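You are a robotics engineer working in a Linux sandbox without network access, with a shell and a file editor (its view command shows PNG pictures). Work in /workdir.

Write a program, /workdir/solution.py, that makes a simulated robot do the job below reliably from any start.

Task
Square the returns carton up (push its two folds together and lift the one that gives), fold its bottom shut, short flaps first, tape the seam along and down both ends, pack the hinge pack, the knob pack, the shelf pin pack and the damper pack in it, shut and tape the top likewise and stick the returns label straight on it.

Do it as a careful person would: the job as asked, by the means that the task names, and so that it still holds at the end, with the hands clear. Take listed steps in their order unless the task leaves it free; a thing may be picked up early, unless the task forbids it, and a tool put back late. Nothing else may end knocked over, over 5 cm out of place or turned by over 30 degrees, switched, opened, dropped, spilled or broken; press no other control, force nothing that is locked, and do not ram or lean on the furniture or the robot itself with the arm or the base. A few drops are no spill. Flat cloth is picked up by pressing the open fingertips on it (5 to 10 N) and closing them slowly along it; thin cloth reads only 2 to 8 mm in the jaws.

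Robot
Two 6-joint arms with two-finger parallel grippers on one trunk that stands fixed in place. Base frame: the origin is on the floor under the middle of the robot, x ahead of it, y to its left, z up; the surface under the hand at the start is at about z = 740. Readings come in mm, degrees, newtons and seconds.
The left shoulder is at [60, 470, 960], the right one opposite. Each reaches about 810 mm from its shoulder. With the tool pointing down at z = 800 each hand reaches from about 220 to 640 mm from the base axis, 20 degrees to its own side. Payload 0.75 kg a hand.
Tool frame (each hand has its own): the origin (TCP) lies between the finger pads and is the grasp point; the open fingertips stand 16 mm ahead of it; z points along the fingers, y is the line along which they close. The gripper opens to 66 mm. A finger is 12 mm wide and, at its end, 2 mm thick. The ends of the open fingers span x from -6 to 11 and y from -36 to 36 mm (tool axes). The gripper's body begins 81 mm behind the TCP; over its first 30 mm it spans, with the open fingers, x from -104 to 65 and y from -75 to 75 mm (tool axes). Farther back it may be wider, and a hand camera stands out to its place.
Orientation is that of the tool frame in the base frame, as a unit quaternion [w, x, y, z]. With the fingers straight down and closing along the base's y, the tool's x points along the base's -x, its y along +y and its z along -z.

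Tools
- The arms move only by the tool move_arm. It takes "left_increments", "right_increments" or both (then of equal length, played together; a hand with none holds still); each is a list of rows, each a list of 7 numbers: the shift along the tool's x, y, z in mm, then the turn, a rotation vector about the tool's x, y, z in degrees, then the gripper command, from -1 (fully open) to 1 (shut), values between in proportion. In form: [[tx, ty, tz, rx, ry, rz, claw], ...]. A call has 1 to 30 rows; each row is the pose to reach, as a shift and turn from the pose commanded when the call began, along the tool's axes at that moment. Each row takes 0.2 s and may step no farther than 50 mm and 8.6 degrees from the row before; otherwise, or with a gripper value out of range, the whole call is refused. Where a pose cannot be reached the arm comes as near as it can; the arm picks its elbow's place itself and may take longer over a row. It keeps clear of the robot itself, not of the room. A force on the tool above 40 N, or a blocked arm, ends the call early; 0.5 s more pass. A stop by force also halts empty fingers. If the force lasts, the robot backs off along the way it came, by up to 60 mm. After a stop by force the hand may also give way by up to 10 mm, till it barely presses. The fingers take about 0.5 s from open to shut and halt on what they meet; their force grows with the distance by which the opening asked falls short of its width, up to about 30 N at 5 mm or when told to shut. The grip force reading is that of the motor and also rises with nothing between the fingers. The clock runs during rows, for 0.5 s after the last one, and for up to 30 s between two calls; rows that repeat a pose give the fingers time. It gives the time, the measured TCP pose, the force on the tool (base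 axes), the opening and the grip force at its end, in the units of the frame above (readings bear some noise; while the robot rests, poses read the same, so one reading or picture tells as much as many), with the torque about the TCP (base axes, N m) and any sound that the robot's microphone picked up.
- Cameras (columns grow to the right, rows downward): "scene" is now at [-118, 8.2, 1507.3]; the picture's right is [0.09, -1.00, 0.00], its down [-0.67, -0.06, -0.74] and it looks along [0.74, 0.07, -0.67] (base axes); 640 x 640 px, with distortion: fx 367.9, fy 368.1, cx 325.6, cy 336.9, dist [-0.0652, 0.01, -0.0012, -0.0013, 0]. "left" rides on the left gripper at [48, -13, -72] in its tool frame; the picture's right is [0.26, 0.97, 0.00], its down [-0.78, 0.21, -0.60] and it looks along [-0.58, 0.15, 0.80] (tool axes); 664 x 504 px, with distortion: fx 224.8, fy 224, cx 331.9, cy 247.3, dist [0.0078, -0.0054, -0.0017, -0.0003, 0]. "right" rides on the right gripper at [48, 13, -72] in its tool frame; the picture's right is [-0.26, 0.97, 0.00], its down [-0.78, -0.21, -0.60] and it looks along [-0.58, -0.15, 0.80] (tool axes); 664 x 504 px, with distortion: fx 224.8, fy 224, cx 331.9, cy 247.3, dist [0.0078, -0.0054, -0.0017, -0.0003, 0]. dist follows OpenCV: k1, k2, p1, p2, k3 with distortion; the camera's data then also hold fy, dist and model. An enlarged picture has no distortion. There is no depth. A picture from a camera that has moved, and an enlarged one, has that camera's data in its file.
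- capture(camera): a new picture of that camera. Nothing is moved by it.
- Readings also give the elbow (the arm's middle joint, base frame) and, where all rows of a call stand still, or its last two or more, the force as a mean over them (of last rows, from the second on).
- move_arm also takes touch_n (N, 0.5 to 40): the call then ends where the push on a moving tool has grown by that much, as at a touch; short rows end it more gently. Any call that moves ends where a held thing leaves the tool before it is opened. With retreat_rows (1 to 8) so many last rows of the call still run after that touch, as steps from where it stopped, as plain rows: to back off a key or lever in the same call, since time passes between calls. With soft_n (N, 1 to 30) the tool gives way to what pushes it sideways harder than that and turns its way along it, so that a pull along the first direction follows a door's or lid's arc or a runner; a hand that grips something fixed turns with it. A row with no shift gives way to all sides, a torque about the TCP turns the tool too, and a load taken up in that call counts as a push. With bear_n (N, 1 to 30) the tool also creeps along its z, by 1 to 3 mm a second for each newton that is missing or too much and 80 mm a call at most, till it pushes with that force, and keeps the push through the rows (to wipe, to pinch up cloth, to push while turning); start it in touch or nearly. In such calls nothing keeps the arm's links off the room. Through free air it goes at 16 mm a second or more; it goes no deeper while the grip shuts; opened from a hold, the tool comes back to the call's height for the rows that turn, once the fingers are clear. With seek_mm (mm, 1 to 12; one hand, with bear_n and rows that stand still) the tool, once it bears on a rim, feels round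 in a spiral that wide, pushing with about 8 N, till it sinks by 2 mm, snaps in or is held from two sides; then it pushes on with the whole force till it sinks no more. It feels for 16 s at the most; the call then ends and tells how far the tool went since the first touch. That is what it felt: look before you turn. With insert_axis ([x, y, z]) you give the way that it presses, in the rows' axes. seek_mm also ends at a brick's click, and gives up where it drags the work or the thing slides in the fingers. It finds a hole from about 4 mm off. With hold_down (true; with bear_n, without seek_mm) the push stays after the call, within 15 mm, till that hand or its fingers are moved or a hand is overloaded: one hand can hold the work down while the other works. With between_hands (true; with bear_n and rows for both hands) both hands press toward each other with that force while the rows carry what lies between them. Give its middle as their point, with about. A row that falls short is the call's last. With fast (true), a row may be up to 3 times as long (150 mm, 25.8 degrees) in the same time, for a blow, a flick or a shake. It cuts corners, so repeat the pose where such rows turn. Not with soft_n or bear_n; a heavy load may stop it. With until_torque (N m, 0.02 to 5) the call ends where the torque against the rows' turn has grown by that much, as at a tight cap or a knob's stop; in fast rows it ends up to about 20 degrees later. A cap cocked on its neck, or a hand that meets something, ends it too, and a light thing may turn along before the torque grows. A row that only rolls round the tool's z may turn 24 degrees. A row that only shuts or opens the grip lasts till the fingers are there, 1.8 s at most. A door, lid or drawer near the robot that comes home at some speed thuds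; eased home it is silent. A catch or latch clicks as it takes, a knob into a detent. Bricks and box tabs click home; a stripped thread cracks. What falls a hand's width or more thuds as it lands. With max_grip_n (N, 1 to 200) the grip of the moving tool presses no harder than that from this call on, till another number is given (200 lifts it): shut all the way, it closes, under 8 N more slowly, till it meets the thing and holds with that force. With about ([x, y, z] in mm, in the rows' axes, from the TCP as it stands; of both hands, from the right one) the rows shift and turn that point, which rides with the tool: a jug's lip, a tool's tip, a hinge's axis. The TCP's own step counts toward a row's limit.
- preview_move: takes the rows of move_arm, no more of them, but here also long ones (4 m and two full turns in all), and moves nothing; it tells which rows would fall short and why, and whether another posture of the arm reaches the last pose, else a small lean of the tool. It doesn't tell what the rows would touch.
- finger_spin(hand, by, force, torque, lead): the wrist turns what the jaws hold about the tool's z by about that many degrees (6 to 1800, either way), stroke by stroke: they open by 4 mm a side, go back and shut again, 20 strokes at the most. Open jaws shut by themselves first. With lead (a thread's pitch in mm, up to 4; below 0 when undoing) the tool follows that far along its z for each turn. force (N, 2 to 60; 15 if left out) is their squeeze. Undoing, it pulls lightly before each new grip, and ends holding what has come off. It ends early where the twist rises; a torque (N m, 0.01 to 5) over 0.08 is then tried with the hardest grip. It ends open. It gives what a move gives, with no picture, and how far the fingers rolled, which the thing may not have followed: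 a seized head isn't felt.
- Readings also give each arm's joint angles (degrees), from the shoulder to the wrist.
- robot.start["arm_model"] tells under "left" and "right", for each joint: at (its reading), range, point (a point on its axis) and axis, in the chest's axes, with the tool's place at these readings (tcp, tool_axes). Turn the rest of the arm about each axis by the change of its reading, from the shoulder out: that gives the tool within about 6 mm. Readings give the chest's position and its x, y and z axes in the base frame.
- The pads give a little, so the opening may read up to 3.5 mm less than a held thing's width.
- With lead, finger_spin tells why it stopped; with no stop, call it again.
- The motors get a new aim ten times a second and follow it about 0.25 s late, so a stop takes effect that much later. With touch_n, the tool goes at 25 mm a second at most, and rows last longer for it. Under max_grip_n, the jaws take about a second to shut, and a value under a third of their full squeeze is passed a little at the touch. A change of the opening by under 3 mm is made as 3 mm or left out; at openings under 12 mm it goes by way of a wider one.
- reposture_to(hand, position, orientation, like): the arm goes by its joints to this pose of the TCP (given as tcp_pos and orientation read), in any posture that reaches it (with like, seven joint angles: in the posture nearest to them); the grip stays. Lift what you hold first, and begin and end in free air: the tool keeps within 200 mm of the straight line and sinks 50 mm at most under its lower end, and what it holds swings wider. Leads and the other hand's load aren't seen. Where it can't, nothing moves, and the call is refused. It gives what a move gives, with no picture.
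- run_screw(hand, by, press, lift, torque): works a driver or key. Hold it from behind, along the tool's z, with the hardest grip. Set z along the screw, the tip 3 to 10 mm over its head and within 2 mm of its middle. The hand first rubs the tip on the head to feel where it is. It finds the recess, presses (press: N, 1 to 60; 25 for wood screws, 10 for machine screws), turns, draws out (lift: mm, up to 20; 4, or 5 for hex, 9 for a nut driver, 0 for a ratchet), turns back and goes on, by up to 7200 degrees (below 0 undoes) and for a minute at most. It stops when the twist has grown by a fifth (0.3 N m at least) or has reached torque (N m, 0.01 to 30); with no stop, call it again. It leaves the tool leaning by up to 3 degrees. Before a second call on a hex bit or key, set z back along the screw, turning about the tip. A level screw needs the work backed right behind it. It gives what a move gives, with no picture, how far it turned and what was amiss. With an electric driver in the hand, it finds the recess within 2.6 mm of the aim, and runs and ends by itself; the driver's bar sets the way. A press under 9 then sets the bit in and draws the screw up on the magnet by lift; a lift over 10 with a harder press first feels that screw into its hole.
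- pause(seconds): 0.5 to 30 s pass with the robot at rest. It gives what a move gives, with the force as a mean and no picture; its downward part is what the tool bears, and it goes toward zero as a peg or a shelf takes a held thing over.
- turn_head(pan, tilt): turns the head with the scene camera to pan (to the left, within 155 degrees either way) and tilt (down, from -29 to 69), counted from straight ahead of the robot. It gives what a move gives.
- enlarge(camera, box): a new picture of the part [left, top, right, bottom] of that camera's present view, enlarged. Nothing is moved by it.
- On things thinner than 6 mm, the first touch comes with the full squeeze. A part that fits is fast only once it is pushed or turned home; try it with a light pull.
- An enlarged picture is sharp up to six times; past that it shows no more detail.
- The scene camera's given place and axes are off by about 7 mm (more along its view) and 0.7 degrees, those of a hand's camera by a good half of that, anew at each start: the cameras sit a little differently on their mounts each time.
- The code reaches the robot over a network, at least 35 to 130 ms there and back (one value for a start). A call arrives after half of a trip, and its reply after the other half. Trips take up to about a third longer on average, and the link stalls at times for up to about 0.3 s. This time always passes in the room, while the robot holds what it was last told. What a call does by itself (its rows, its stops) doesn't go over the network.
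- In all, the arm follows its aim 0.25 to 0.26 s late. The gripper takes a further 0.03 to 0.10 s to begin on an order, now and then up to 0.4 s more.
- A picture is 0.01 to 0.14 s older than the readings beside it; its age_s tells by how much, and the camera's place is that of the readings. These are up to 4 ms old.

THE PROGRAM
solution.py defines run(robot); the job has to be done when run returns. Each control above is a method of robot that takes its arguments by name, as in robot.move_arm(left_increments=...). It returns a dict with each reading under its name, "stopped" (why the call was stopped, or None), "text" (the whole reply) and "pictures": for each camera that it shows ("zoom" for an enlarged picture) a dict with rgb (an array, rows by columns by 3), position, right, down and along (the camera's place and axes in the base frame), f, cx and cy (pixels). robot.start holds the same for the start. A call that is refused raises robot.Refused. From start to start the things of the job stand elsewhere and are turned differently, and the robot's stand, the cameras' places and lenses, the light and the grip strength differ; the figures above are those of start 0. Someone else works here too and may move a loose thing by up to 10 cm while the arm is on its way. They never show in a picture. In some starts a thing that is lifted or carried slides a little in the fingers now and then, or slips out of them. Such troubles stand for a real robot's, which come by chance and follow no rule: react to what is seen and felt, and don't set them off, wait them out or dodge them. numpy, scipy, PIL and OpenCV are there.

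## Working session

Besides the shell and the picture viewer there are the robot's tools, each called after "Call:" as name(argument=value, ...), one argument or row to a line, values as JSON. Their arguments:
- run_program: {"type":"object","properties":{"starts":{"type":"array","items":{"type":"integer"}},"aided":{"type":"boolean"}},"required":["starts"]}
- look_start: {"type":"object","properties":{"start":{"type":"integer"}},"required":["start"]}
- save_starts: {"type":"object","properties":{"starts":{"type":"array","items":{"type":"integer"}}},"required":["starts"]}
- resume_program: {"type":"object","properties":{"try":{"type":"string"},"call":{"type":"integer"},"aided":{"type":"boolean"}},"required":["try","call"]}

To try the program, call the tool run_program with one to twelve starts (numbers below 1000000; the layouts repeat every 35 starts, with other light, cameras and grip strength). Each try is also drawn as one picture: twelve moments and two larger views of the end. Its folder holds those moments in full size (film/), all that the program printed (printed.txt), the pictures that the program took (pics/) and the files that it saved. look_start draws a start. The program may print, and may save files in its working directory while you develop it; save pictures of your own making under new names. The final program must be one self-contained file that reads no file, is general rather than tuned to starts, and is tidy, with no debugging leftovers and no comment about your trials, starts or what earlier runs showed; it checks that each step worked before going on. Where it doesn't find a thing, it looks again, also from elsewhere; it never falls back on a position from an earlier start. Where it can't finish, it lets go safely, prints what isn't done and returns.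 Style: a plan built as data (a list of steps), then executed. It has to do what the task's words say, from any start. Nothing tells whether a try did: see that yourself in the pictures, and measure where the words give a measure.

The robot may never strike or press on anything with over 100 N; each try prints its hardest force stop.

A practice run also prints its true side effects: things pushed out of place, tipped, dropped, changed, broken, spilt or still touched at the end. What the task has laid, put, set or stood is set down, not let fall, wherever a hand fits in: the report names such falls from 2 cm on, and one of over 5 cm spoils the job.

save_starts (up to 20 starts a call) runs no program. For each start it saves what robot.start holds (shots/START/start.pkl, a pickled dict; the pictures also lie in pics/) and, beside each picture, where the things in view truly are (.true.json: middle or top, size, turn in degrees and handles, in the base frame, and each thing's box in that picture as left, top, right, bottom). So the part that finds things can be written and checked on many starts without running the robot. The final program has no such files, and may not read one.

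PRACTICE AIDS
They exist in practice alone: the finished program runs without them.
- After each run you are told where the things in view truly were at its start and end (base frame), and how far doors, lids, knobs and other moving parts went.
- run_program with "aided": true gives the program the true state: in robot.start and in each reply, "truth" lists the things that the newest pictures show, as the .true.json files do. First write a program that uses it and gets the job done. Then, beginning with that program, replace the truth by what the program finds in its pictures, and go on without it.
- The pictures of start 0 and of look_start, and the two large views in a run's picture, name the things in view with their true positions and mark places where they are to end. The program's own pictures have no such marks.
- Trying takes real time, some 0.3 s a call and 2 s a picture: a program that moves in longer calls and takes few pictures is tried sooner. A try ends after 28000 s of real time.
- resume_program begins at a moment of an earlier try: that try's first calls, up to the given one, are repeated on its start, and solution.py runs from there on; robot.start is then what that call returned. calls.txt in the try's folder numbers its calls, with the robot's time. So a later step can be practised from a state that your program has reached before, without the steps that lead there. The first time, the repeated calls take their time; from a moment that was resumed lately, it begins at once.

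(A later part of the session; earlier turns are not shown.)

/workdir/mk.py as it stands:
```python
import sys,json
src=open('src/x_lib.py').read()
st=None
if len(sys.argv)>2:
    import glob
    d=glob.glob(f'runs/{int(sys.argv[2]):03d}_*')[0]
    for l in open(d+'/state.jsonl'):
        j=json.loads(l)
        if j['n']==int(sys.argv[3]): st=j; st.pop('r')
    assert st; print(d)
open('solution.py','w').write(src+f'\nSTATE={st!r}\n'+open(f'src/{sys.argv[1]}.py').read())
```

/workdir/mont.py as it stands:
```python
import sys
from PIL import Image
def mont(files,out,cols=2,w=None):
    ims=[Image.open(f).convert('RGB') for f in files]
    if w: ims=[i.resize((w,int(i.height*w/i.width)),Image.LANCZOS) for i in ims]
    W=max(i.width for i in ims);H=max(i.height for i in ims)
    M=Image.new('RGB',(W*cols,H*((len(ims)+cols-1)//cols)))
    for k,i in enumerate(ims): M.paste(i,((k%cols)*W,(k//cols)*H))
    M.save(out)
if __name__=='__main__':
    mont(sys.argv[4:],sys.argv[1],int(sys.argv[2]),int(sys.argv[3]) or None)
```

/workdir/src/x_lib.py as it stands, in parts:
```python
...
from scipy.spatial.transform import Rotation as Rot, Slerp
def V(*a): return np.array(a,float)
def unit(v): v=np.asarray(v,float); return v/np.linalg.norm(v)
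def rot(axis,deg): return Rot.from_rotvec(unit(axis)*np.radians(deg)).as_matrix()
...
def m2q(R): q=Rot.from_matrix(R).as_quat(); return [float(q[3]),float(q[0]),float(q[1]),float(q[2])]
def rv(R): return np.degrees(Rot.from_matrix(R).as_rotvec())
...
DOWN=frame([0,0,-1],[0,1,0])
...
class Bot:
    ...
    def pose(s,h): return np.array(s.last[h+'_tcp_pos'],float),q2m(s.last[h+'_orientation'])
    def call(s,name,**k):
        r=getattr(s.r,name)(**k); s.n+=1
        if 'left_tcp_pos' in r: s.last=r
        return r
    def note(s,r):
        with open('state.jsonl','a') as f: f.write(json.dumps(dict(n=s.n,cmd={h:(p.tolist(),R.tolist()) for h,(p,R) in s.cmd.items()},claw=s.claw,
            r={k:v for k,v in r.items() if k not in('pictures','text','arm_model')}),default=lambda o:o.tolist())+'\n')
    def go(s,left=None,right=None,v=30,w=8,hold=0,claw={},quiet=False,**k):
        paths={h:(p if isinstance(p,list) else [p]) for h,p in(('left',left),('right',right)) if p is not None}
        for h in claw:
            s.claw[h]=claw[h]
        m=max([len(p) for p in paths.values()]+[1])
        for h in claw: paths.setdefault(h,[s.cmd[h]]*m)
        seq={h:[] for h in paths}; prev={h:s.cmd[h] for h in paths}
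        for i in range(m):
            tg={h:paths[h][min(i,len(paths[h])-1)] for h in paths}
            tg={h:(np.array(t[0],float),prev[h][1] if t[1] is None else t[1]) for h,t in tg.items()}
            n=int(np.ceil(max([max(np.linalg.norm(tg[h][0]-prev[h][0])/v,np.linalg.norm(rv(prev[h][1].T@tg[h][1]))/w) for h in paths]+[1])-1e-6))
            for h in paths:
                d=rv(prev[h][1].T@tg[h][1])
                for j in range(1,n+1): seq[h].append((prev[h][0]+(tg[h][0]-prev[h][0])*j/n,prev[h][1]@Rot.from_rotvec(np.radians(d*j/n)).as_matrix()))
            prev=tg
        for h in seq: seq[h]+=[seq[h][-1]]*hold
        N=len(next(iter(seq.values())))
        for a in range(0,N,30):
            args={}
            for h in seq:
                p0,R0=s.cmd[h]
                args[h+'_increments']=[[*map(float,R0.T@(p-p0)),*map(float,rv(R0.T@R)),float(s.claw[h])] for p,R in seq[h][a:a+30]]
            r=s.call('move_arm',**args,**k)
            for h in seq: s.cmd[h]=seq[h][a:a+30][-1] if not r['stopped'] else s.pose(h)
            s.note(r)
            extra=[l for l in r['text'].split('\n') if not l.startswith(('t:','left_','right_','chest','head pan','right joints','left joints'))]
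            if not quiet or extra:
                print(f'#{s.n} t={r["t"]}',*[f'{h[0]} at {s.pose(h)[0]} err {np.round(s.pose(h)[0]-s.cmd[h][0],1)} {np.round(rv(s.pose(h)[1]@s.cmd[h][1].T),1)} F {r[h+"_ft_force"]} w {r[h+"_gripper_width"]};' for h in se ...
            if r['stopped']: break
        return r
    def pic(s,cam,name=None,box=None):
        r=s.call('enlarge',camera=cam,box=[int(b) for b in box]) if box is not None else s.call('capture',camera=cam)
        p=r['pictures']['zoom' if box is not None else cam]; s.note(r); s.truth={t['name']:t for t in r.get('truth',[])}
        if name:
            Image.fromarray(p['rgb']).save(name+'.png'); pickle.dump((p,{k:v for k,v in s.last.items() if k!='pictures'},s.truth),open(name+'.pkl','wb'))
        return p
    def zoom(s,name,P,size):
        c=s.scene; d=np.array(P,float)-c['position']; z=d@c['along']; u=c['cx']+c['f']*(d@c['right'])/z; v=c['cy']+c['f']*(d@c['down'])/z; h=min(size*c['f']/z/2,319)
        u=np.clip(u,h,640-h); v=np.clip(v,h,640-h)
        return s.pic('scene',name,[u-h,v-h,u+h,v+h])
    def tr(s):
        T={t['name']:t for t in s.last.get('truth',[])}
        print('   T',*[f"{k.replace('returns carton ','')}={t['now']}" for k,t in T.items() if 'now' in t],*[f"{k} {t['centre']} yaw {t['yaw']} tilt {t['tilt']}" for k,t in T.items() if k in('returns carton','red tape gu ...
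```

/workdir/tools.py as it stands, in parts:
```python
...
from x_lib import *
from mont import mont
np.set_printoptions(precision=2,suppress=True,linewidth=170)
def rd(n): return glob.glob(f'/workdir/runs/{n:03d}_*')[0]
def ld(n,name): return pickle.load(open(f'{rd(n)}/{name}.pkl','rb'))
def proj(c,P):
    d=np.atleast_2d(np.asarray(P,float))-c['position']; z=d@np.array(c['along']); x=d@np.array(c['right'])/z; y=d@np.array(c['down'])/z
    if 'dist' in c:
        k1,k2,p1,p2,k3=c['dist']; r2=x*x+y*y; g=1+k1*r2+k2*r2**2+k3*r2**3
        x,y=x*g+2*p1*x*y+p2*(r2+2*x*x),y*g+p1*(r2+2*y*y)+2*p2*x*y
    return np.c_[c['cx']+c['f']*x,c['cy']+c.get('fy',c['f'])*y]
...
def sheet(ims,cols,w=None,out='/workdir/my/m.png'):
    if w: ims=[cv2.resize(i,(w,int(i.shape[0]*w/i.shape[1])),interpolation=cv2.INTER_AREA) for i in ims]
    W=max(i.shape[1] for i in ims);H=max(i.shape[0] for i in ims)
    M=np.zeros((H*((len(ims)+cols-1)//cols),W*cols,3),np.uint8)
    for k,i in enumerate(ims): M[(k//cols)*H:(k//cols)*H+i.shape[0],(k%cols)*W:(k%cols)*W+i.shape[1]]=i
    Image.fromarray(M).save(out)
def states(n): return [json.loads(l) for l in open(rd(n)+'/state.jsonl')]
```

View /workdir/my/m.png

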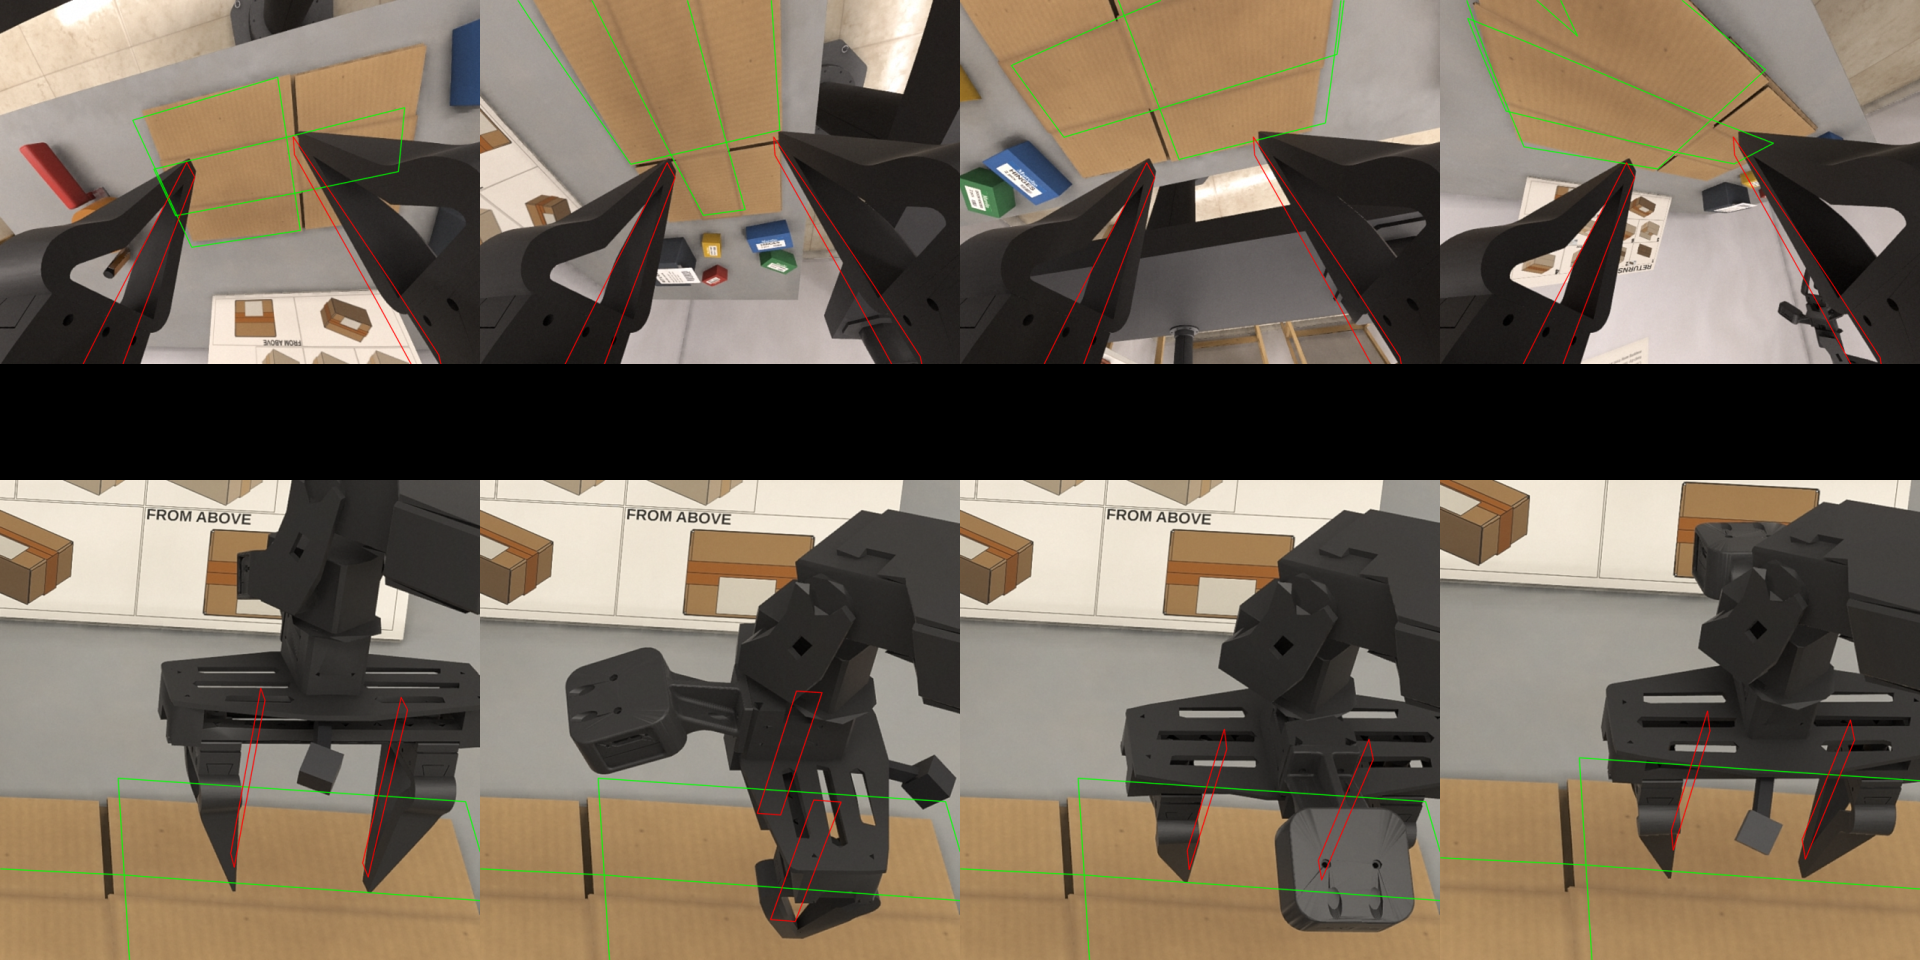

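```bash
cd /workdir; cat >> tools.py <<'E'
def rect(c,o,ex,ey,xr,yr,s=3,grid=10):
    xs=np.arange(xr[0],xr[1],1/s); ys=np.arange(yr[1],yr[0],-1/s)
    G=np.array(o,float)+xs[None,:,None]*np.array(ex,float)+ys[:,None,None]*np.array(ey,float)
    uv=proj(c,G.reshape(-1,3)).reshape(len(ys),len(xs),2).astype(np.float32)
    im=cv2.remap(c['rgb'],uv[...,0],uv[...,1],cv2.INTER_CUBIC)
    if grid:
        for x in range(int(np.ceil(xr[0]/grid))*grid,xr[1],grid):
            for y in range(int(np.ceil(yr[0]/grid))*grid,yr[1],grid):
                cv2.circle(im,(int((x-xr[0])*s),int((yr[1]-y)*s)),2 if x%50==0 and y%50==0 else 0,(0,255,255),-1)
                if x%50==0 and y%50==0: cv2.putText(im,f'{x},{y}',(int((x-xr[0])*s)+2,int((yr[1]-y)*s)-2),0,.35,(0,255,255))
    return im
E
python3 -c "
from tools import *
c,r,T=ld(4,'g0'); c2,_,_=ld(4,'gz0')
R=rot(Z,10)
sheet([rect(c2,(474,-526,794),R[:,0],R[:,1],(-190,190),(-80,90),4),rect(c,(474,-526,782),R[:,0],R[:,1],(-190,190),(-80,90),4)],1)
s=pickle.load(open('shots/0/start.pkl','rb'))
for i in (0,5,11):
  s=pickle.load(open(f'shots/{i}/start.pkl','rb'))
  for h in('left','right'):
    m=s['arm_model'][h]; P=np.array(m['point']+[m['tcp']]); A=np.array(m['axis']); T=np.array(m['tool_axes']).T
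    for j in range(7):
        if j==2: continue
        Rj=rot(A[j],-m['at'][j]); P[j+1:]=(P[j+1:]-P[j])@Rj.T+P[j]; A[j+1:]=A[j+1:]@Rj.T; T=Rj@T
    print(h,P.round(1).tolist(),A.round(3).tolist(),T.round(3).tolist())
"
```

```text
left [[60.0, 470.0, -48.1], [60.0, 470.0, 0.0], [60.0, 470.0, 0.0], [119.6, 470.0, 300.0], [119.6, 470.0, 500.0], [119.6, 470.0, 600.0], [119.6, 470.0, 704.7], [119.5, 470.0, 799.7]] [[0.0, 0.0, -1.0], [0.0, 1.0, 0.0], [0.0, 0.0, 0.0], [0.0, 1.0, -0.0], [-0.0, 0.0, -1.0], [0.0, 1.0, -0.0], [-0.0, -0.0, -1.0]] [[1.0, 0.001, -0.001], [-0.001, 1.0, 0.0], [0.001, -0.0, 1.0]]
right [[60.0, -470.0, -48.0], [60.0, -470.0, 0.0], [60.0, -470.0, 0.0], [119.6, -470.0, 300.0], [119.6, -470.0, 500.0], [119.5, -470.0, 600.0], [119.6, -470.0, 704.8], [119.4, -470.0, 799.7]] [[0.0, 0.0, 1.0], [-0.0, 1.0, 0.0], [0.0, 0.0, 0.0], [-0.0, 1.0, -0.0], [-0.0, 0.0, 1.0], [-0.0, 1.0, -0.0], [-0.0, -0.0, 1.0]] [[1.0, -0.001, -0.001], [0.001, 1.0, 0.0], [0.001, 0.0, 1.0]]
left [[60.0, 470.0, -48.1], [60.0, 470.0, 0.0], [60.0, 470.0, 0.0], [119.5, 470.0, 300.0], [119.5, 470.0, 500.0], [119.5, 470.0, 600.0], [119.5, 470.0, 704.7], [119.4, 470.1, 799.8]] [[0.0, 0.0, -1.0], [0.0, 1.0, 0.0], [0.0, 0.0, 0.0], [0.0, 1.0, -0.0], [-0.0, -0.0, -1.0], [0.0, 1.0, -0.0], [-0.0, -0.0, -1.0]] [[1.0, 0.001, -0.001], [-0.001, 1.0, 0.0], [0.001, -0.0, 1.0]]
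right [[60.0, -470.0, -48.0], [60.0, -470.0, 0.0], [60.0, -470.0, 0.0], [119.5, -470.0, 300.0], [119.6, -470.0, 500.1], [119.6, -470.0, 600.0], [119.6, -470.0, 704.7], [119.5, -470.0, 799.8]] [[0.0, 0.0, 1.0], [-0.0, 1.0, 0.0], [0.0, 0.0, 0.0], [-0.0, 1.0, 0.0], [0.0, 0.0, 1.0], [0.0, 1.0, -0.0], [0.0, 0.0, 1.0]] [[1.0, -0.001, -0.001], [0.001, 1.0, 0.0], [0.001, -0.0, 1.0]]
left [[60.0, 470.0, -48.1], [60.0, 470.0, 0.0], [60.0, 470.0, 0.0], [119.6, 470.0, 300.0], [119.5, 469.9, 500.0], [119.5, 470.0, 599.9], [119.4, 470.0, 704.8], [119.3, 470.0, 799.8]] [[0.0, 0.0, -1.0], [-0.0, 1.0, 0.0], [0.0, 0.0, 0.0], [-0.0, 1.0, -0.0], [0.0, 0.0, -1.0], [-0.0, 1.0, 0.0], [0.0, 0.0, -1.0]] [[1.0, 0.001, -0.001], [-0.001, 1.0, -0.0], [0.001, 0.0, 1.0]]
right [[60.0, -470.0, -48.0], [60.0, -470.0, -0.0], [60.0, -470.0, -0.0], [119.6, -470.0, 300.0], [119.6, -470.0, 499.9], [119.6, -470.0, 600.0], [119.5, -470.0, 704.8], [119.5, -470.0, 799.8]] [[0.0, 0.0, 1.0], [0.0, 1.0, 0.0], [0.0, 0.0, 0.0], [0.0, 1.0, -0.0], [-0.0, 0.0, 1.0], [0.0, 1.0, -0.0], [0.0, 0.0, 1.0]] [[1.0, -0.001, -0.001], [0.001, 1.0, 0.0], [0.001, -0.0, 1.0]]
```

View /workdir/my/m.png

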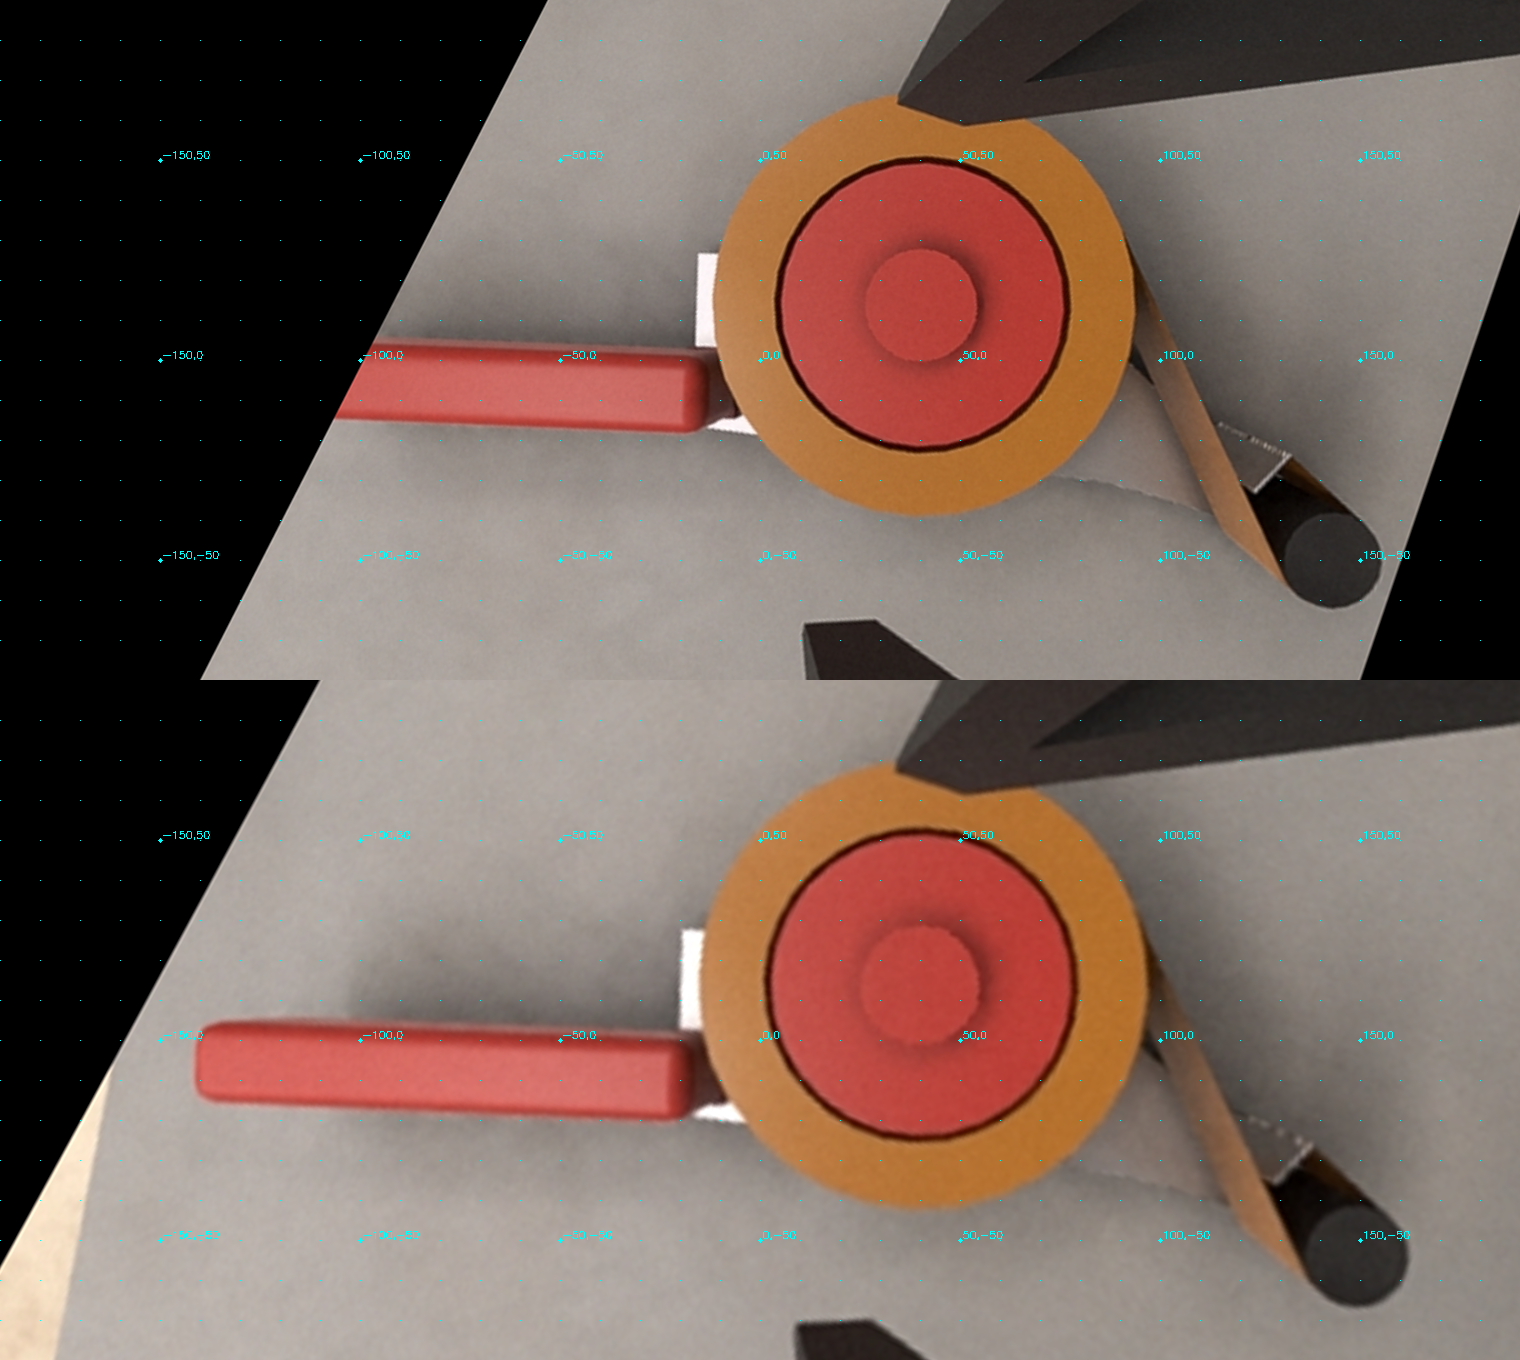

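```bash
cd /workdir; cat >> src/x_lib.py <<'E'
    def sync(s,h,p,R,like=None):
        k={} if like is None else dict(like=[float(v) for v in np.insert(like,2,0)])
        r=s.call('reposture_to',hand=h,position=[float(v) for v in p],orientation=m2q(R),**k); s.cmd[h]=(np.array(p,float),R); s.note(r)
        print(f'#{s.n} t={r["t"]} sync {h} err',np.round(s.pose(h)[0]-p,1),np.round(rv(s.pose(h)[1]@R.T),1),r[h+'_joint angles'],r['stopped'])
SIDE={'left':-1,'right':1}
LIM=np.array([[-175,175],[-104,70],[2,178],[-175,175],[-105,126],[-175,175]])
def fk(h,q,full=False):
    s=SIDE[h]; p=V(60,-470*s,960); R=np.eye(3); P=[];A=[];Rs=[]
    for a,ax,d in zip(q,(s*Z,Y,Y,s*Z,Y,s*Z),((0,0,0),(59.55,0,300),(0,0,200),(0,0,100),(0,0,104.7),(0,0,95.1))):
        P.append(p);A.append(R@ax); R=R@rot(ax,a); p=p+R@V(*d); Rs.append(R)
    return (p,R,np.array(P),np.array(A),Rs) if full else (p,R)
def ik(h,p,R,near=None):
    s=SIDE[h]; w=np.array(p,float)-199.8*R[:,2]-V(60,-470*s,960); a=np.hypot(59.55,300); b=300; d=np.linalg.norm(w)
    if d>a+b-0.5: return None
    q0=np.degrees(np.arctan2(w[1],w[0])); off=np.degrees(np.arctan2(59.55,300))
    q1=np.degrees(np.arctan2(np.hypot(w[0],w[1]),w[2])-np.arccos((a*a+d*d-b*b)/(2*a*d)))-off
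    q2=180-np.degrees(np.arccos((a*a+b*b-d*d)/(2*a*b)))+off
    M=(rot(Z,q0)@rot(Y,q1+q2)).T@R
    e=V(np.arctan2(M[1,2],M[0,2]),np.arccos(np.clip(M[2,2],-1,1)),np.arctan2(M[2,1],-M[2,0]))*180/np.pi
    wrap=lambda x:(x+180)%360-180
    S=[V(s*q0,q1,q2,s*e[0],e[1],s*e[2]),V(s*q0,q1,q2,s*wrap(e[0]+180),-e[1],s*wrap(e[2]+180))]
    return S[0] if near is None else min(S,key=lambda q:np.abs(wrap(q-near)).sum())
E
cat > src/e2.py <<'E'
def run(robot):
    b=Bot(robot); b.scene=robot.start['pictures']['scene']
    b.sync('left',(420,200,950),DOWN); b.sync('right',(400,-300,950),DOWN)
    def tip(P,R,y=0,z=16): return (np.array(P,float)-R@V(0,y,z),R)
    RL=rot(X,-35)@DOWN; RR=rot(X,45)@DOWN
    b.go(left=tip((450,72,800),RL),right=tip((450,-372,800),RR,-34),claw={'left':1},hold=1)
    b.go(left=tip((450,72,741),RL),right=tip((450,-372,741),RR,-34),v=10,hold=1)
    b.zoom('s0',(450,-150,780),600); b.pic('left','l0'); b.pic('right','r0')
    b.go(left=tip((450,56,741),RL),right=tip((450,-338,741),RR,-34),v=8,hold=1); b.zoom('s1',(450,-150,780),600);b.tr()
    def arc(a,d): return tip((450,-185-170*np.cos(np.radians(a)),744+170*np.sin(np.radians(a))),RR,-33+33*min(a/90,1),16-d)
    for a,d in((10,20),(25,25),(45,30),(70,33),(90,33)):
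        b.go(right=arc(a,d),left=tip((450,55,741+a*.15),rot(X,-35-a*.2)@DOWN),v=8,hold=1); b.zoom(f's{a}',(450,-150,800),600); b.tr()
    for a in (80,70,60,50,40):
        b.go(right=arc(a,33),v=8,hold=1); b.tr()
    b.zoom('s99',(450,-150,800),600)
E
python3 mk.py e2; cat > last.sh <<'E'
d=$(ls -d /workdir/runs/* | sort -V | tail -1); cd $d; c=$1; w=$2; shift; shift; python3 ../../mont.py ../../my/m.png $c $w $(for f in "$@"; do ls -v $f.png; done); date
E
```

```text
(no output)
```

Call:
run_program(
  starts=[0],
  aided=true,
)

```text
start 0: the program ran to its end; ended at 30 s after 25 calls; force stops 1, the hardest at 43 N; side effects: returns carton right is still touched; returns label is still touched; picture: runs/005_start0/film.png
truly, at the start (base frame, mm): returns carton middle [450.0, -65.0, 742.0], turned -90.0 degrees; hinge pack middle [348.0, 120.0, 759.0], turned -171.0 degrees; returns carton inside top [405.0, -65.0, 828.0], turned -90.0 degrees; knob pack middle [331.0, 227.0, 758.0], turned 142.0 degrees; shelf pin pack middle [495.0, 147.0, 755.0], turned -100.0 degrees; damper pack middle [528.0, 309.0, 756.0], turned 36.0 degrees; returns label middle [595.0, 180.0, 815.0], turned -90.0 degrees; returns carton front bottom flap middle [356.0, -65.0, 742.0], turned to 0.0 degrees (shut 90.0, open 0.0); returns carton left bottom flap middle [360.0, -30.0, 749.0], turned to 0.0 degrees (shut 90.0, open 0.0); returns carton back bottom flap middle [356.0, -235.0, 752.0], turned to 0.0 degrees (shut 90.0, open 0.0); label feeder middle [621.0, 180.0, 777.0], turned -90.0 degrees; returns carton left wall middle [450.0, -30.0, 749.0], turned to 2.0 degrees (shut 90.0, open 0.0); returns carton back wall middle [450.0, -235.0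, 752.0], turned to 178.0 degrees (shut 90.0, open 0.0); returns carton left top flap middle [540.0, -30.0, 749.0], turned to 0.0 degrees (shut 90.0, open 0.0); returns carton front top flap middle [544.0, -65.0, 742.0], turned to 0.0 degrees (shut 90.0, open 0.0); returns carton back top flap middle [544.0, -235.0, 752.0], turned to 0.0 degrees (shut 90.0, open 0.0)
truly, at the end (base frame, mm): returns carton middle [459.0, -50.0, 759.0], turned -91.0 degrees; hinge pack middle [348.0, 120.0, 759.0], turned -171.0 degrees; returns carton inside top [414.0, -37.0, 845.0], turned -91.0 degrees; knob pack middle [331.0, 227.0, 758.0], turned 142.0 degrees; shelf pin pack middle [504.0, 159.0, 755.0], turned -101.0 degrees; damper pack middle [528.0, 309.0, 756.0], turned 36.0 degrees; returns label middle [595.0, 180.0, 819.0], turned -90.0 degrees; returns carton right wall middle [455.0, -247.0, 811.0], turned to 16.2 degrees (shut 90.0, open 0.0); returns carton back wall middle [455.0, -204.0, 833.0], turned to 163.8 degrees (shut 90.0, open 0.0); returns carton left wall middle [460.0, -7.0, 781.0], turned to 16.2 degrees (shut 90.0, open 0.0); returns carton right bottom flap middle [365.0, -245.0, 811.0], turned to -0.0 degrees (shut 90.0, open 0.0); returns carton right top flap middle [544.0, -248.0, 811.0], turned to -0.0 degrees (shut 90.0, open 0.0); returns carton back bottom flap middle [362.0, -202.0, 833.0], turned to 0.0 degrees (shut 90.0, open 0.0); returns carton left bottom flap middle [370.0, -6.0, 780.0], turned to 0.0 degrees (shut 90.0, open 0.0); returns carton left top flap middle [550.0, -9.0, 780.0], turned to 0.1 degrees (shut 90.0, open 0.0); returns carton back top flap middle [549.0, -206.0, 833.0], turned to 0.0 degrees (shut 90.0,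 open 0.0)
truly, parts that move: returns carton front bottom flap turns from 90 (shut) to 0 (open) degrees: 0 at the start, 0 to 0 on the way, 0 at the end; returns carton left bottom flap turns from 90 (shut) to 0 (open) degrees: 0 at the start, 0 to 0 on the way, 0 at the end; returns carton back bottom flap turns from 90 (shut) to 0 (open) degrees: 0 at the start, 0 to 0 on the way, 0 at the end; returns carton left wall turns from 90 (shut) to 0 (open) degrees: 2 at the start, 2 to 30.1 on the way, 16.2 at the end; returns carton back wall turns from 90 (shut) to 0 (open) degrees: 178 at the start, 149.9 to 178 on the way, 163.8 at the end; returns carton left top flap turns from 90 (shut) to 0 (open) degrees: 0 at the start, 0 to 0.1 on the way, 0.1 at the end; returns carton front top flap turns from 90 (shut) to 0 (open) degrees: 0 at the start, 0 to 0 on the way, 0 at the end; returns carton back top flap turns from 90 (shut) to 0 (open) degrees: 0 at the start, 0 to 0 on the way, 0 at the end
top flap=-0.0; back top flap=0.0; left bottom flap=0.0; left top flap=0.0; returns carton [453.0, -52.0, 791.0] yaw -89.0 tilt 22
#18 t=21.5 l at [468.2  90.5 764.6] err [18.2 22.7  0.5] [ 1.3 -4.  -0.3] F [-3.3, 10.9, 8.8] w 0.0; r at [ 470.  -212.9  901. ] err [ 20.  -39.9  -1. ] [-1.5 -1.5 -3.9] F [-4.5, -17.2, 6.4] w 66.0; stops so far: 1, the hardest at 43 N
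   T; right wall=27.9; back wall=152.1; left wall=27.9; right bottom flap=-0.0; right top flap=-0.0; back bottom flap=0.0; back top flap=0.0; left bottom flap=0.0; left top flap=0.0; returns carton [464.0, -45.0, 779.0] yaw -88.0 tilt 15
#20 t=23.5 r at [ 458.9 -216.4  895. ] err [  8.9 -16.5  -7. ] [-1.3 -0.4 -1.8] F [5.2, -5.3, -0.4] w 66.0; stops so far: 1, the hardest at 43 N
   T; right wall=30.1; back wall=149.9; right bottom flap=-0.0; left wall=30.1; back bottom flap=0.0; right top flap=-0.0; back top flap=0.0; left bottom flap=0.0; left top flap=0.0; returns carton [460.0, -47.0, 776.0] yaw -91.0 tilt 13
#21 t=25.0 r at [ 451.  -229.9  888.2] err [ 1.  -4.  -8.7] [-1.   0.2  0.2] F [5.2, 0.8, -2.7] w 66.0; stops so far: 1, the hardest at 43 N
   T; right wall=21.5; back wall=158.5; right bottom flap=-0.0; left wall=21.5; back bottom flap=0.0; right top flap=-0.0; back top flap=0.0; left bottom flap=0.0; left top flap=0.0; returns carton [459.0, -48.0, 781.0] yaw -91.0 tilt 14
#22 t=26.6 r at [ 448.1 -250.7  879.7] err [-1.9 -0.5 -7.3] [-0.8  0.   0.5] F [5.4, 1.1, -3.2] w 66.0; stops so far: 1, the hardest at 43 N
   T; right wall=16.7; back wall=163.3; right bottom flap=-0.0; left wall=16.7; back bottom flap=0.0; right top flap=-0.0; back top flap=0.0; left bottom flap=0.0; left top flap=0.1; returns carton [459.0, -48.0, 772.0] yaw -91.0 tilt 15
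#23 t=28.2 r at [ 449.4 -270.5  874.9] err [-0.6  1.4  2.3] [-0.4 -1.   0.7] F [1.8, 0.5, 0.8] w 66.0; stops so far: 1, the hardest at 43 N
   T; right wall=16.2; back wall=163.8; left wall=16.2; right bottom flap=-0.0; right top flap=-0.0; back bottom flap=0.0; left bottom flap=0.0; back top flap=0.0; left top flap=0.1; returns carton [459.0, -49.0, 767.0] yaw -91.0 tilt 12
#24 t=29.7 r at [ 449.7 -288.8  856.6] err [-0.3  1.4  2.4] [-0.4 -1.1  0.8] F [0.5, 0.5, 0.8] w 66.0; stops so far: 1, the hardest at 43 N
   T; right wall=16.2; back wall=163.8; left wall=16.2; right bottom flap=-0.0; right top flap=-0.0; back bottom flap=0.0; left bottom flap=0.0; left top flap=0.1; back top flap=0.0; returns carton [459.0, -50.0, 759.0] yaw -91.0 tilt 8
```

```bash
cd /workdir; bash last.sh 4 450 l0 r0 s0 s1 s10 s45 s90 s99
```

```text
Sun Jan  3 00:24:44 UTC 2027
```

View /workdir/my/m.png

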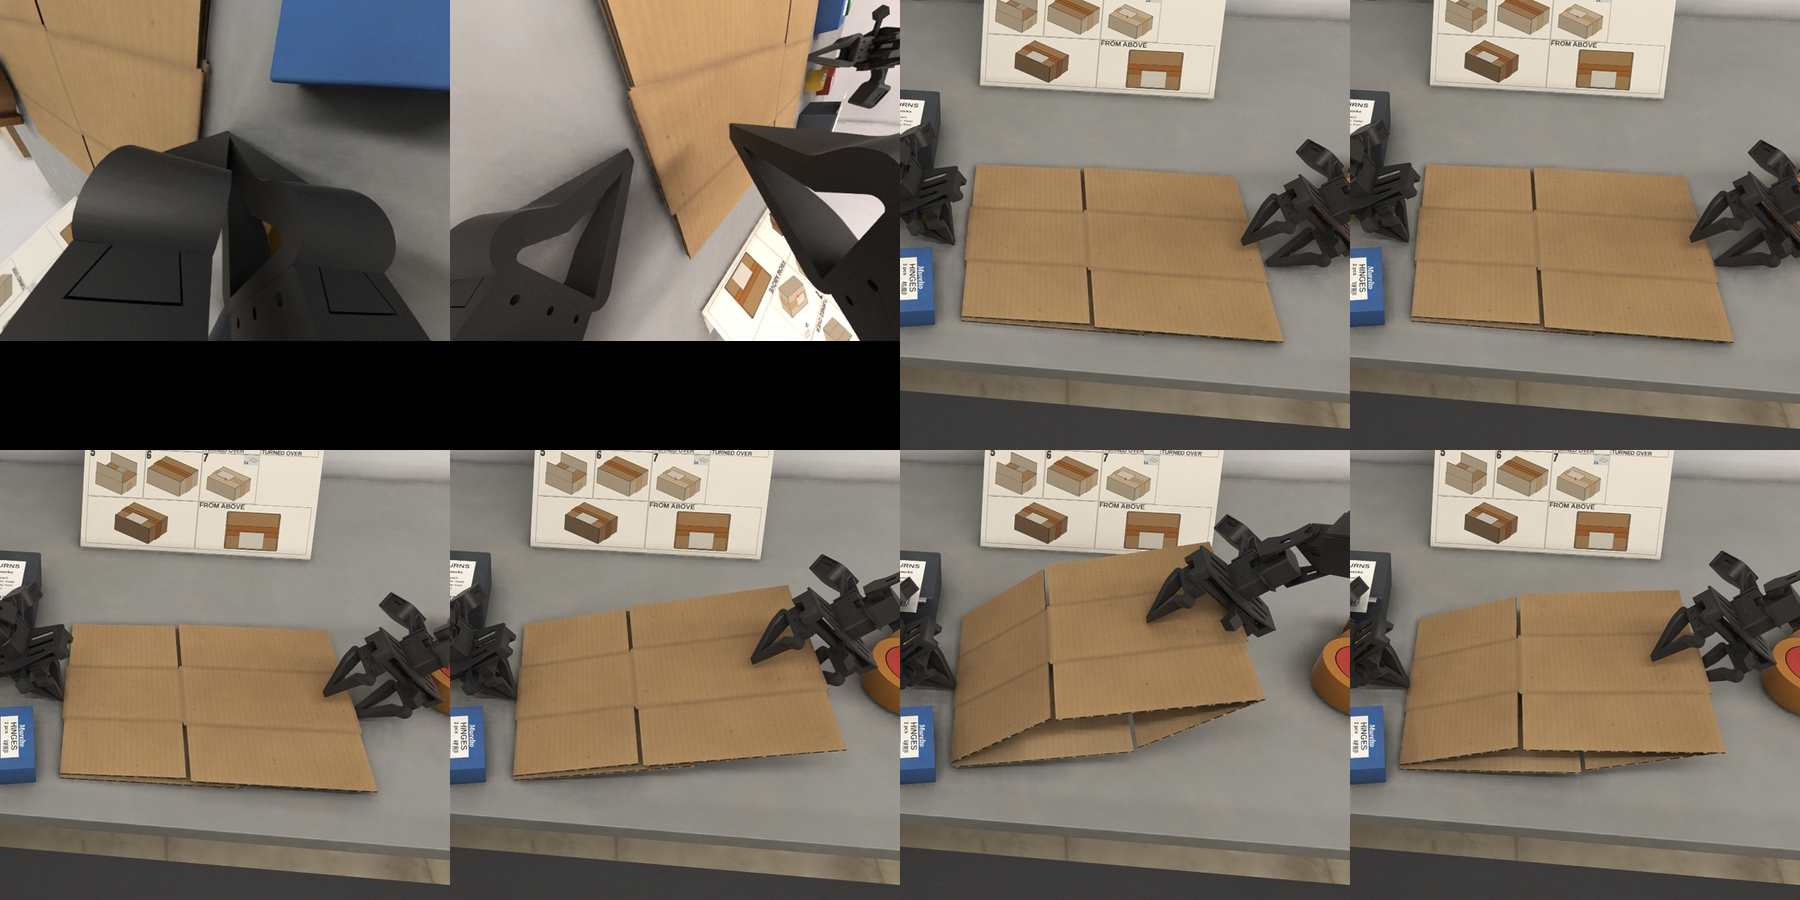

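```bash
cd /workdir; sed -e 's/stops so far.*//' -e 's/\(right\|left\|back\|front\) \(bottom\|top\) flap=[-0-9.]*; //g' runs/005_start0/printed.txt | head -18; python3 -c "
from tools import *
# stiffness fit from calls with exactly known command
rows=[]
for n,ks,hs in((5,range(2,26),['right']),):
  for s in states(n):
    r=s['r']
    if s['n'] not in ks or 'right_tcp_pos' not in r: continue
    for h in hs:
      q=np.delete(r[h+'_joint angles'],2); p,R,P,A,_=fk(h,q,True)
      qc=ik(h,np.array(s['cmd'][h][0]),np.array(s['cmd'][h][1]),q)
      tau=np.cross(A,p-P)/1000@np.array(r[h+'_ft_force'])+A@np.array(r[h+'_ft_torque'])
      print(s['n'],(p-r[h+'_tcp_pos']).round(1),(q-qc).round(1),tau.round(2))
"
```

```text
#1 t=1.1 sync left err [-1.8 -0.6 -1.8] [ 0.3  0.1 -0.7] [37.1, 20.1, 0.0, 84.1, -0.1, 76.2, 36.5] None
#2 t=2.4 sync right err [ -0.9  -0.5 -10.2] [-0.8  1.4 -0.1] [26.6, 8.8, 0.0, 102.2, -0.1, 70.5, 26.7] None
#3 t=4.6 l at [445.3  84.2 807.9] err [-4.7  3.  -5.2] [ 0.9  1.3 -0.2] F [-4.8, 3.5, 2.2] w 0.0; r at [ 445.7 -357.9  831.4] err [-4.3  1.4 -4. ] [-0.4  1.1  0.1] F [-5.0, 1.7, 2.0] w 66.0;
#4 t=6.7 l at [445.9  84.  758.5] err [-4.1  2.8  4.4] [ 0.1  1.1 -0.3] F [-14.0, 15.3, 21.1] w 0.0; r at [ 443.7 -357.8  775.8] err [-6.3  1.5 -0.6] [-0.1  1.2  0.4] F [-7.1, -0.7, 7.7] w 65.3;
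#8 t=9.2 l at [449.5  78.6 761. ] err [0. 0. 0.] [0. 0. 0.] F [2.5, -1.9, -0.2] w 0.0; r at [ 446.  -357.   776.2] err [0. 0. 0.] [0. 0. 0.] F [-1.8, -0.7, 2.6] w 65.6; 
   T; right wall=2.0; left wall=2.0; back wall=178.0; returns carton [450.0, -65.0, 742.0] yaw -90.0 tilt 0
#10 t=11.3 l at [450.7  73.4 759.5] err [0.7 8.8 4.2] [0.5 0.3 0.3] F [-10.5, 12.5, 11.5] w 0.0; r at [ 448.1 -337.8  783.9] err [-1.9 -9.  -7.5] [-0.4  0.4 -0.2] F [3.7, -3.3, -4.3] w 66.0; 
   T; right wall=2.0; left wall=2.0; back wall=178.0; returns carton [452.0, -60.0, 744.0] yaw -89.0 tilt 1
#12 t=13.5 l at [455.4  70.5 760.2] err [5.4 5.2 3.2] [ 0.  -0.6  0.3] F [1.3, 0.8, 1.5] w 0.0; r at [ 450.5 -321.6  817.9] err [ 0.5 -5.7 -8.4] [-0.4  0.  -0.1] F [4.9, -1.6, -4.8] w 66.0; 
   T; right wall=2.0; back wall=178.0; left wall=2.0; returns carton [453.0, -63.0, 758.0] yaw -89.0 tilt 8
#14 t=16.0 l at [453.3  70.8 760.3] err [3.3 4.7 1. ] [ 0.3 -0.3  0.5] F [0.9, 0.7, 0.1] w 0.0; r at [ 445.  -288.6  855.5] err [ -5.   -5.  -10.5] [-0.6  0.8 -0.1] F [1.4, -0.8, -5.1] w 66.0; 
   T; right wall=2.0; back wall=178.0; left wall=2.0; returns carton [449.0, -61.0, 774.0] yaw -89.0 tilt 15
#16 t=18.9 l at [457.7  76.5 762.4] err [7.7 9.4 0.4] [ 0.8 -2.1 -0.4] F [-1.0, 4.7, 2.3] w 0.0; r at [ 452.2 -243.7  885.7] err [  2.2 -17.8 -11.2] [-0.8  0.6 -1.5] F [1.3, -6.8, -0.5] w 66.0; 
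   T; right wall=2.0; back wall=178.0; left wall=2.0; returns carton [453.0, -52.0, 791.0] yaw -89.0 tilt 22
#18 t=21.5 l at [468.2  90.5 764.6] err [18.2 22.7  0.5] [ 1.3 -4.  -0.3] F [-3.3, 10.9, 8.8] w 0.0; r at [ 470.  -212.9  901. ] err [ 20.  -39.9  -1. ] [-1.5 -1.5 -3.9] F [-4.5, -17.2, 6.4] w 66.0; 
   T; right wall=27.9; back wall=152.1; left wall=27.9; returns carton [464.0, -45.0, 779.0] yaw -88.0 tilt 15
#20 t=23.5 r at [ 458.9 -216.4  895. ] err [  8.9 -16.5  -7. ] [-1.3 -0.4 -1.8] F [5.2, -5.3, -0.4] w 66.0; 
   T; right wall=30.1; back wall=149.9; left wall=30.1; returns carton [460.0, -47.0, 776.0] yaw -91.0 tilt 13
2 [0.5 0.2 0.3] [ 0.   1.5  0.  -0.1  0.   0.1] [ 0.26  0.23 -2.05  0.05 -1.42 -0.02]
3 [0.1 0.2 0.5] [ 0.4  0.2  0.4 -0.6 -0.2  0.8] [ 1.17 -0.16  1.44 -0.27  0.95  0.  ]
4 [ 0.2  0.2 -0.1] [ 0.3 -0.2  0.6 -0.7  0.3  0.9] [ 0.5  -1.48  1.71 -0.41  1.62  0.11]
8 [ 0.1 -0.  -0.3] [ 0.   0.1 -0.1 -0.1  0.   0. ] [-0.24 -0.67  0.28 -0.01  0.26  0.12]
10 [0.5 0.6 0.4] [-1.1  0.9  0.  -0.6 -0.1 -0.7] [-1.65  1.06 -0.69 -0.3  -1.22 -0.04]
12 [ 0.3 -0.   0. ] [-0.7  1.1 -0.  -0.1 -0.6 -1.1] [-1.43  1.12 -0.97 -0.02 -1.44  0.  ]
14 [ 0.2 -0.   0.1] [-0.5  0.8  1.  -0.2 -0.4 -0.9] [-0.67  1.85  0.62 -0.41 -0.8   0.03]
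16 [0.5 0.  0.3] [-2.2  0.5  1.3 -0.3 -0.5 -1.1] [-2.94  0.26  0.23 -0.61 -0.55  0.03]
18 [ 0.1 -0.2  0.1] [-5.  -1.1  1.2 -1.6 -0.7 -1. ] [-5.84 -2.16  1.28 -1.84  0.16 -0.01]
20 [-0.4  0.1 -0. ] [-1.9  0.3  0.3 -1.2 -0.8 -0.3] [-3.69 -0.13 -1.1  -0.52 -1.66  0.05]
21 [-0.   0.2  0.2] [-0.3  0.9 -0.  -0.7 -0.4 -0.5] [-1.01  0.71 -1.08  0.05 -1.22 -0.03]
22 [ 0.1  0.1 -0.1] [ 0.2  0.7  0.2 -0.5 -0.5 -0.5] [-0.82  0.89 -1.05  0.15 -1.18  0.02]
23 [-0.   0.1  0.2] [ 0.4 -0.6  0.  -0.5 -0.3 -0.3] [-0.21 -0.52 -0.86  0.26 -0.32  0.01]
24 [-0.4  0.2 -0.4] [ 0.4 -0.4  0.1 -0.3 -0.2 -0.6] [ 0.18 -0.33 -0.33  0.14  0.1  -0.02]
```

```bash
cd /workdir; python3 - <<'E'
s=open('src/x_lib.py').read()
s=s.replace("def V(*a)","import builtins\ndef print(*a,**k):\n    with open('log.txt','a') as f: builtins.print(*a,**k,file=f)\ndef V(*a)",1)
s=s.replace("'right joints','left joints'","'right joints','left joints','stops so far'")
s=s.replace("""f"{k.replace('returns carton ','')}={t['now']}" for k,t in T.items() if 'now' in t]""","""f"{''.join(w[0] for w in k.split()[2:])}={t['now']}" for k,t in T.items() if 'now' in t and abs(t['now'])>.5]""")
s+='''
def tip(P,R,y=0,z=16,x=0): return (np.array(P,float)-R@V(x,y,z),R)
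FLIP=rot(Z,180)
'''
open('src/x_lib.py','w').write(s)
s=open('tools.py').read().replace("from mont import mont","from mont import mont\nprint=builtins.print")
open('tools.py','w').write(s)
E
cat > src/e2.py <<'E'
def run(robot):
    b=Bot(robot); b.scene=robot.start['pictures']['scene']
    b.sync('left',(420,200,950),DOWN@FLIP); b.sync('right',(400,-300,950),DOWN)
    RL=rot(X,-35)@DOWN@FLIP; RR=rot(X,45)@DOWN
    b.go(left=tip((450,72,800),RL),right=tip((450,-372,800),RR,-34),claw={'left':1},hold=1)
    b.go(left=tip((450,72,741),RL),right=tip((450,-372,741),RR,-34),v=10,hold=1)
    b.go(left=tip((450,56,738),RL),right=tip((450,-330,741),RR,-34),v=8,hold=1)
    def arc(a,d): return tip((445,-185-170*np.cos(np.radians(a)),744+170*np.sin(np.radians(a))),RR,-33+33*min(a/90,1),16-d)
    b.go(right=tip((445,-310,775),RR,-34),left=tip((445,45,738),RL),v=8,hold=1); b.tr()
    b.go(right=tip((440,-280,790),RR,-34),left=tip((440,35,738),RL),v=8,hold=1); b.tr()
    b.zoom('s0',(450,-150,800),600)
    for a,d in((45,70),(70,60),(90,50),(110,45)):
        b.go(right=arc(a,d),left=tip((445,45,738+a*.15),rot(X,-35-a*.2)@DOWN@FLIP),v=8,hold=1); b.zoom(f's{a}',(450,-150,800),600); b.tr()
    for a in (100,90,80,70,60):
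        b.go(right=arc(a,33),v=8,hold=1); b.tr()
    b.zoom('s199',(450,-150,800),600)
    b.go(right=(b.cmd['right'][0]+V(0,-60,60),None)); b.tr(); b.note(b.call('pause',seconds=20)); b.tr()
E
python3 mk.py e2; sed -i 's/; date/; cut -c1-260 log.txt | tail -${N:-40}; date/' last.sh
```

```text
(no output)
```

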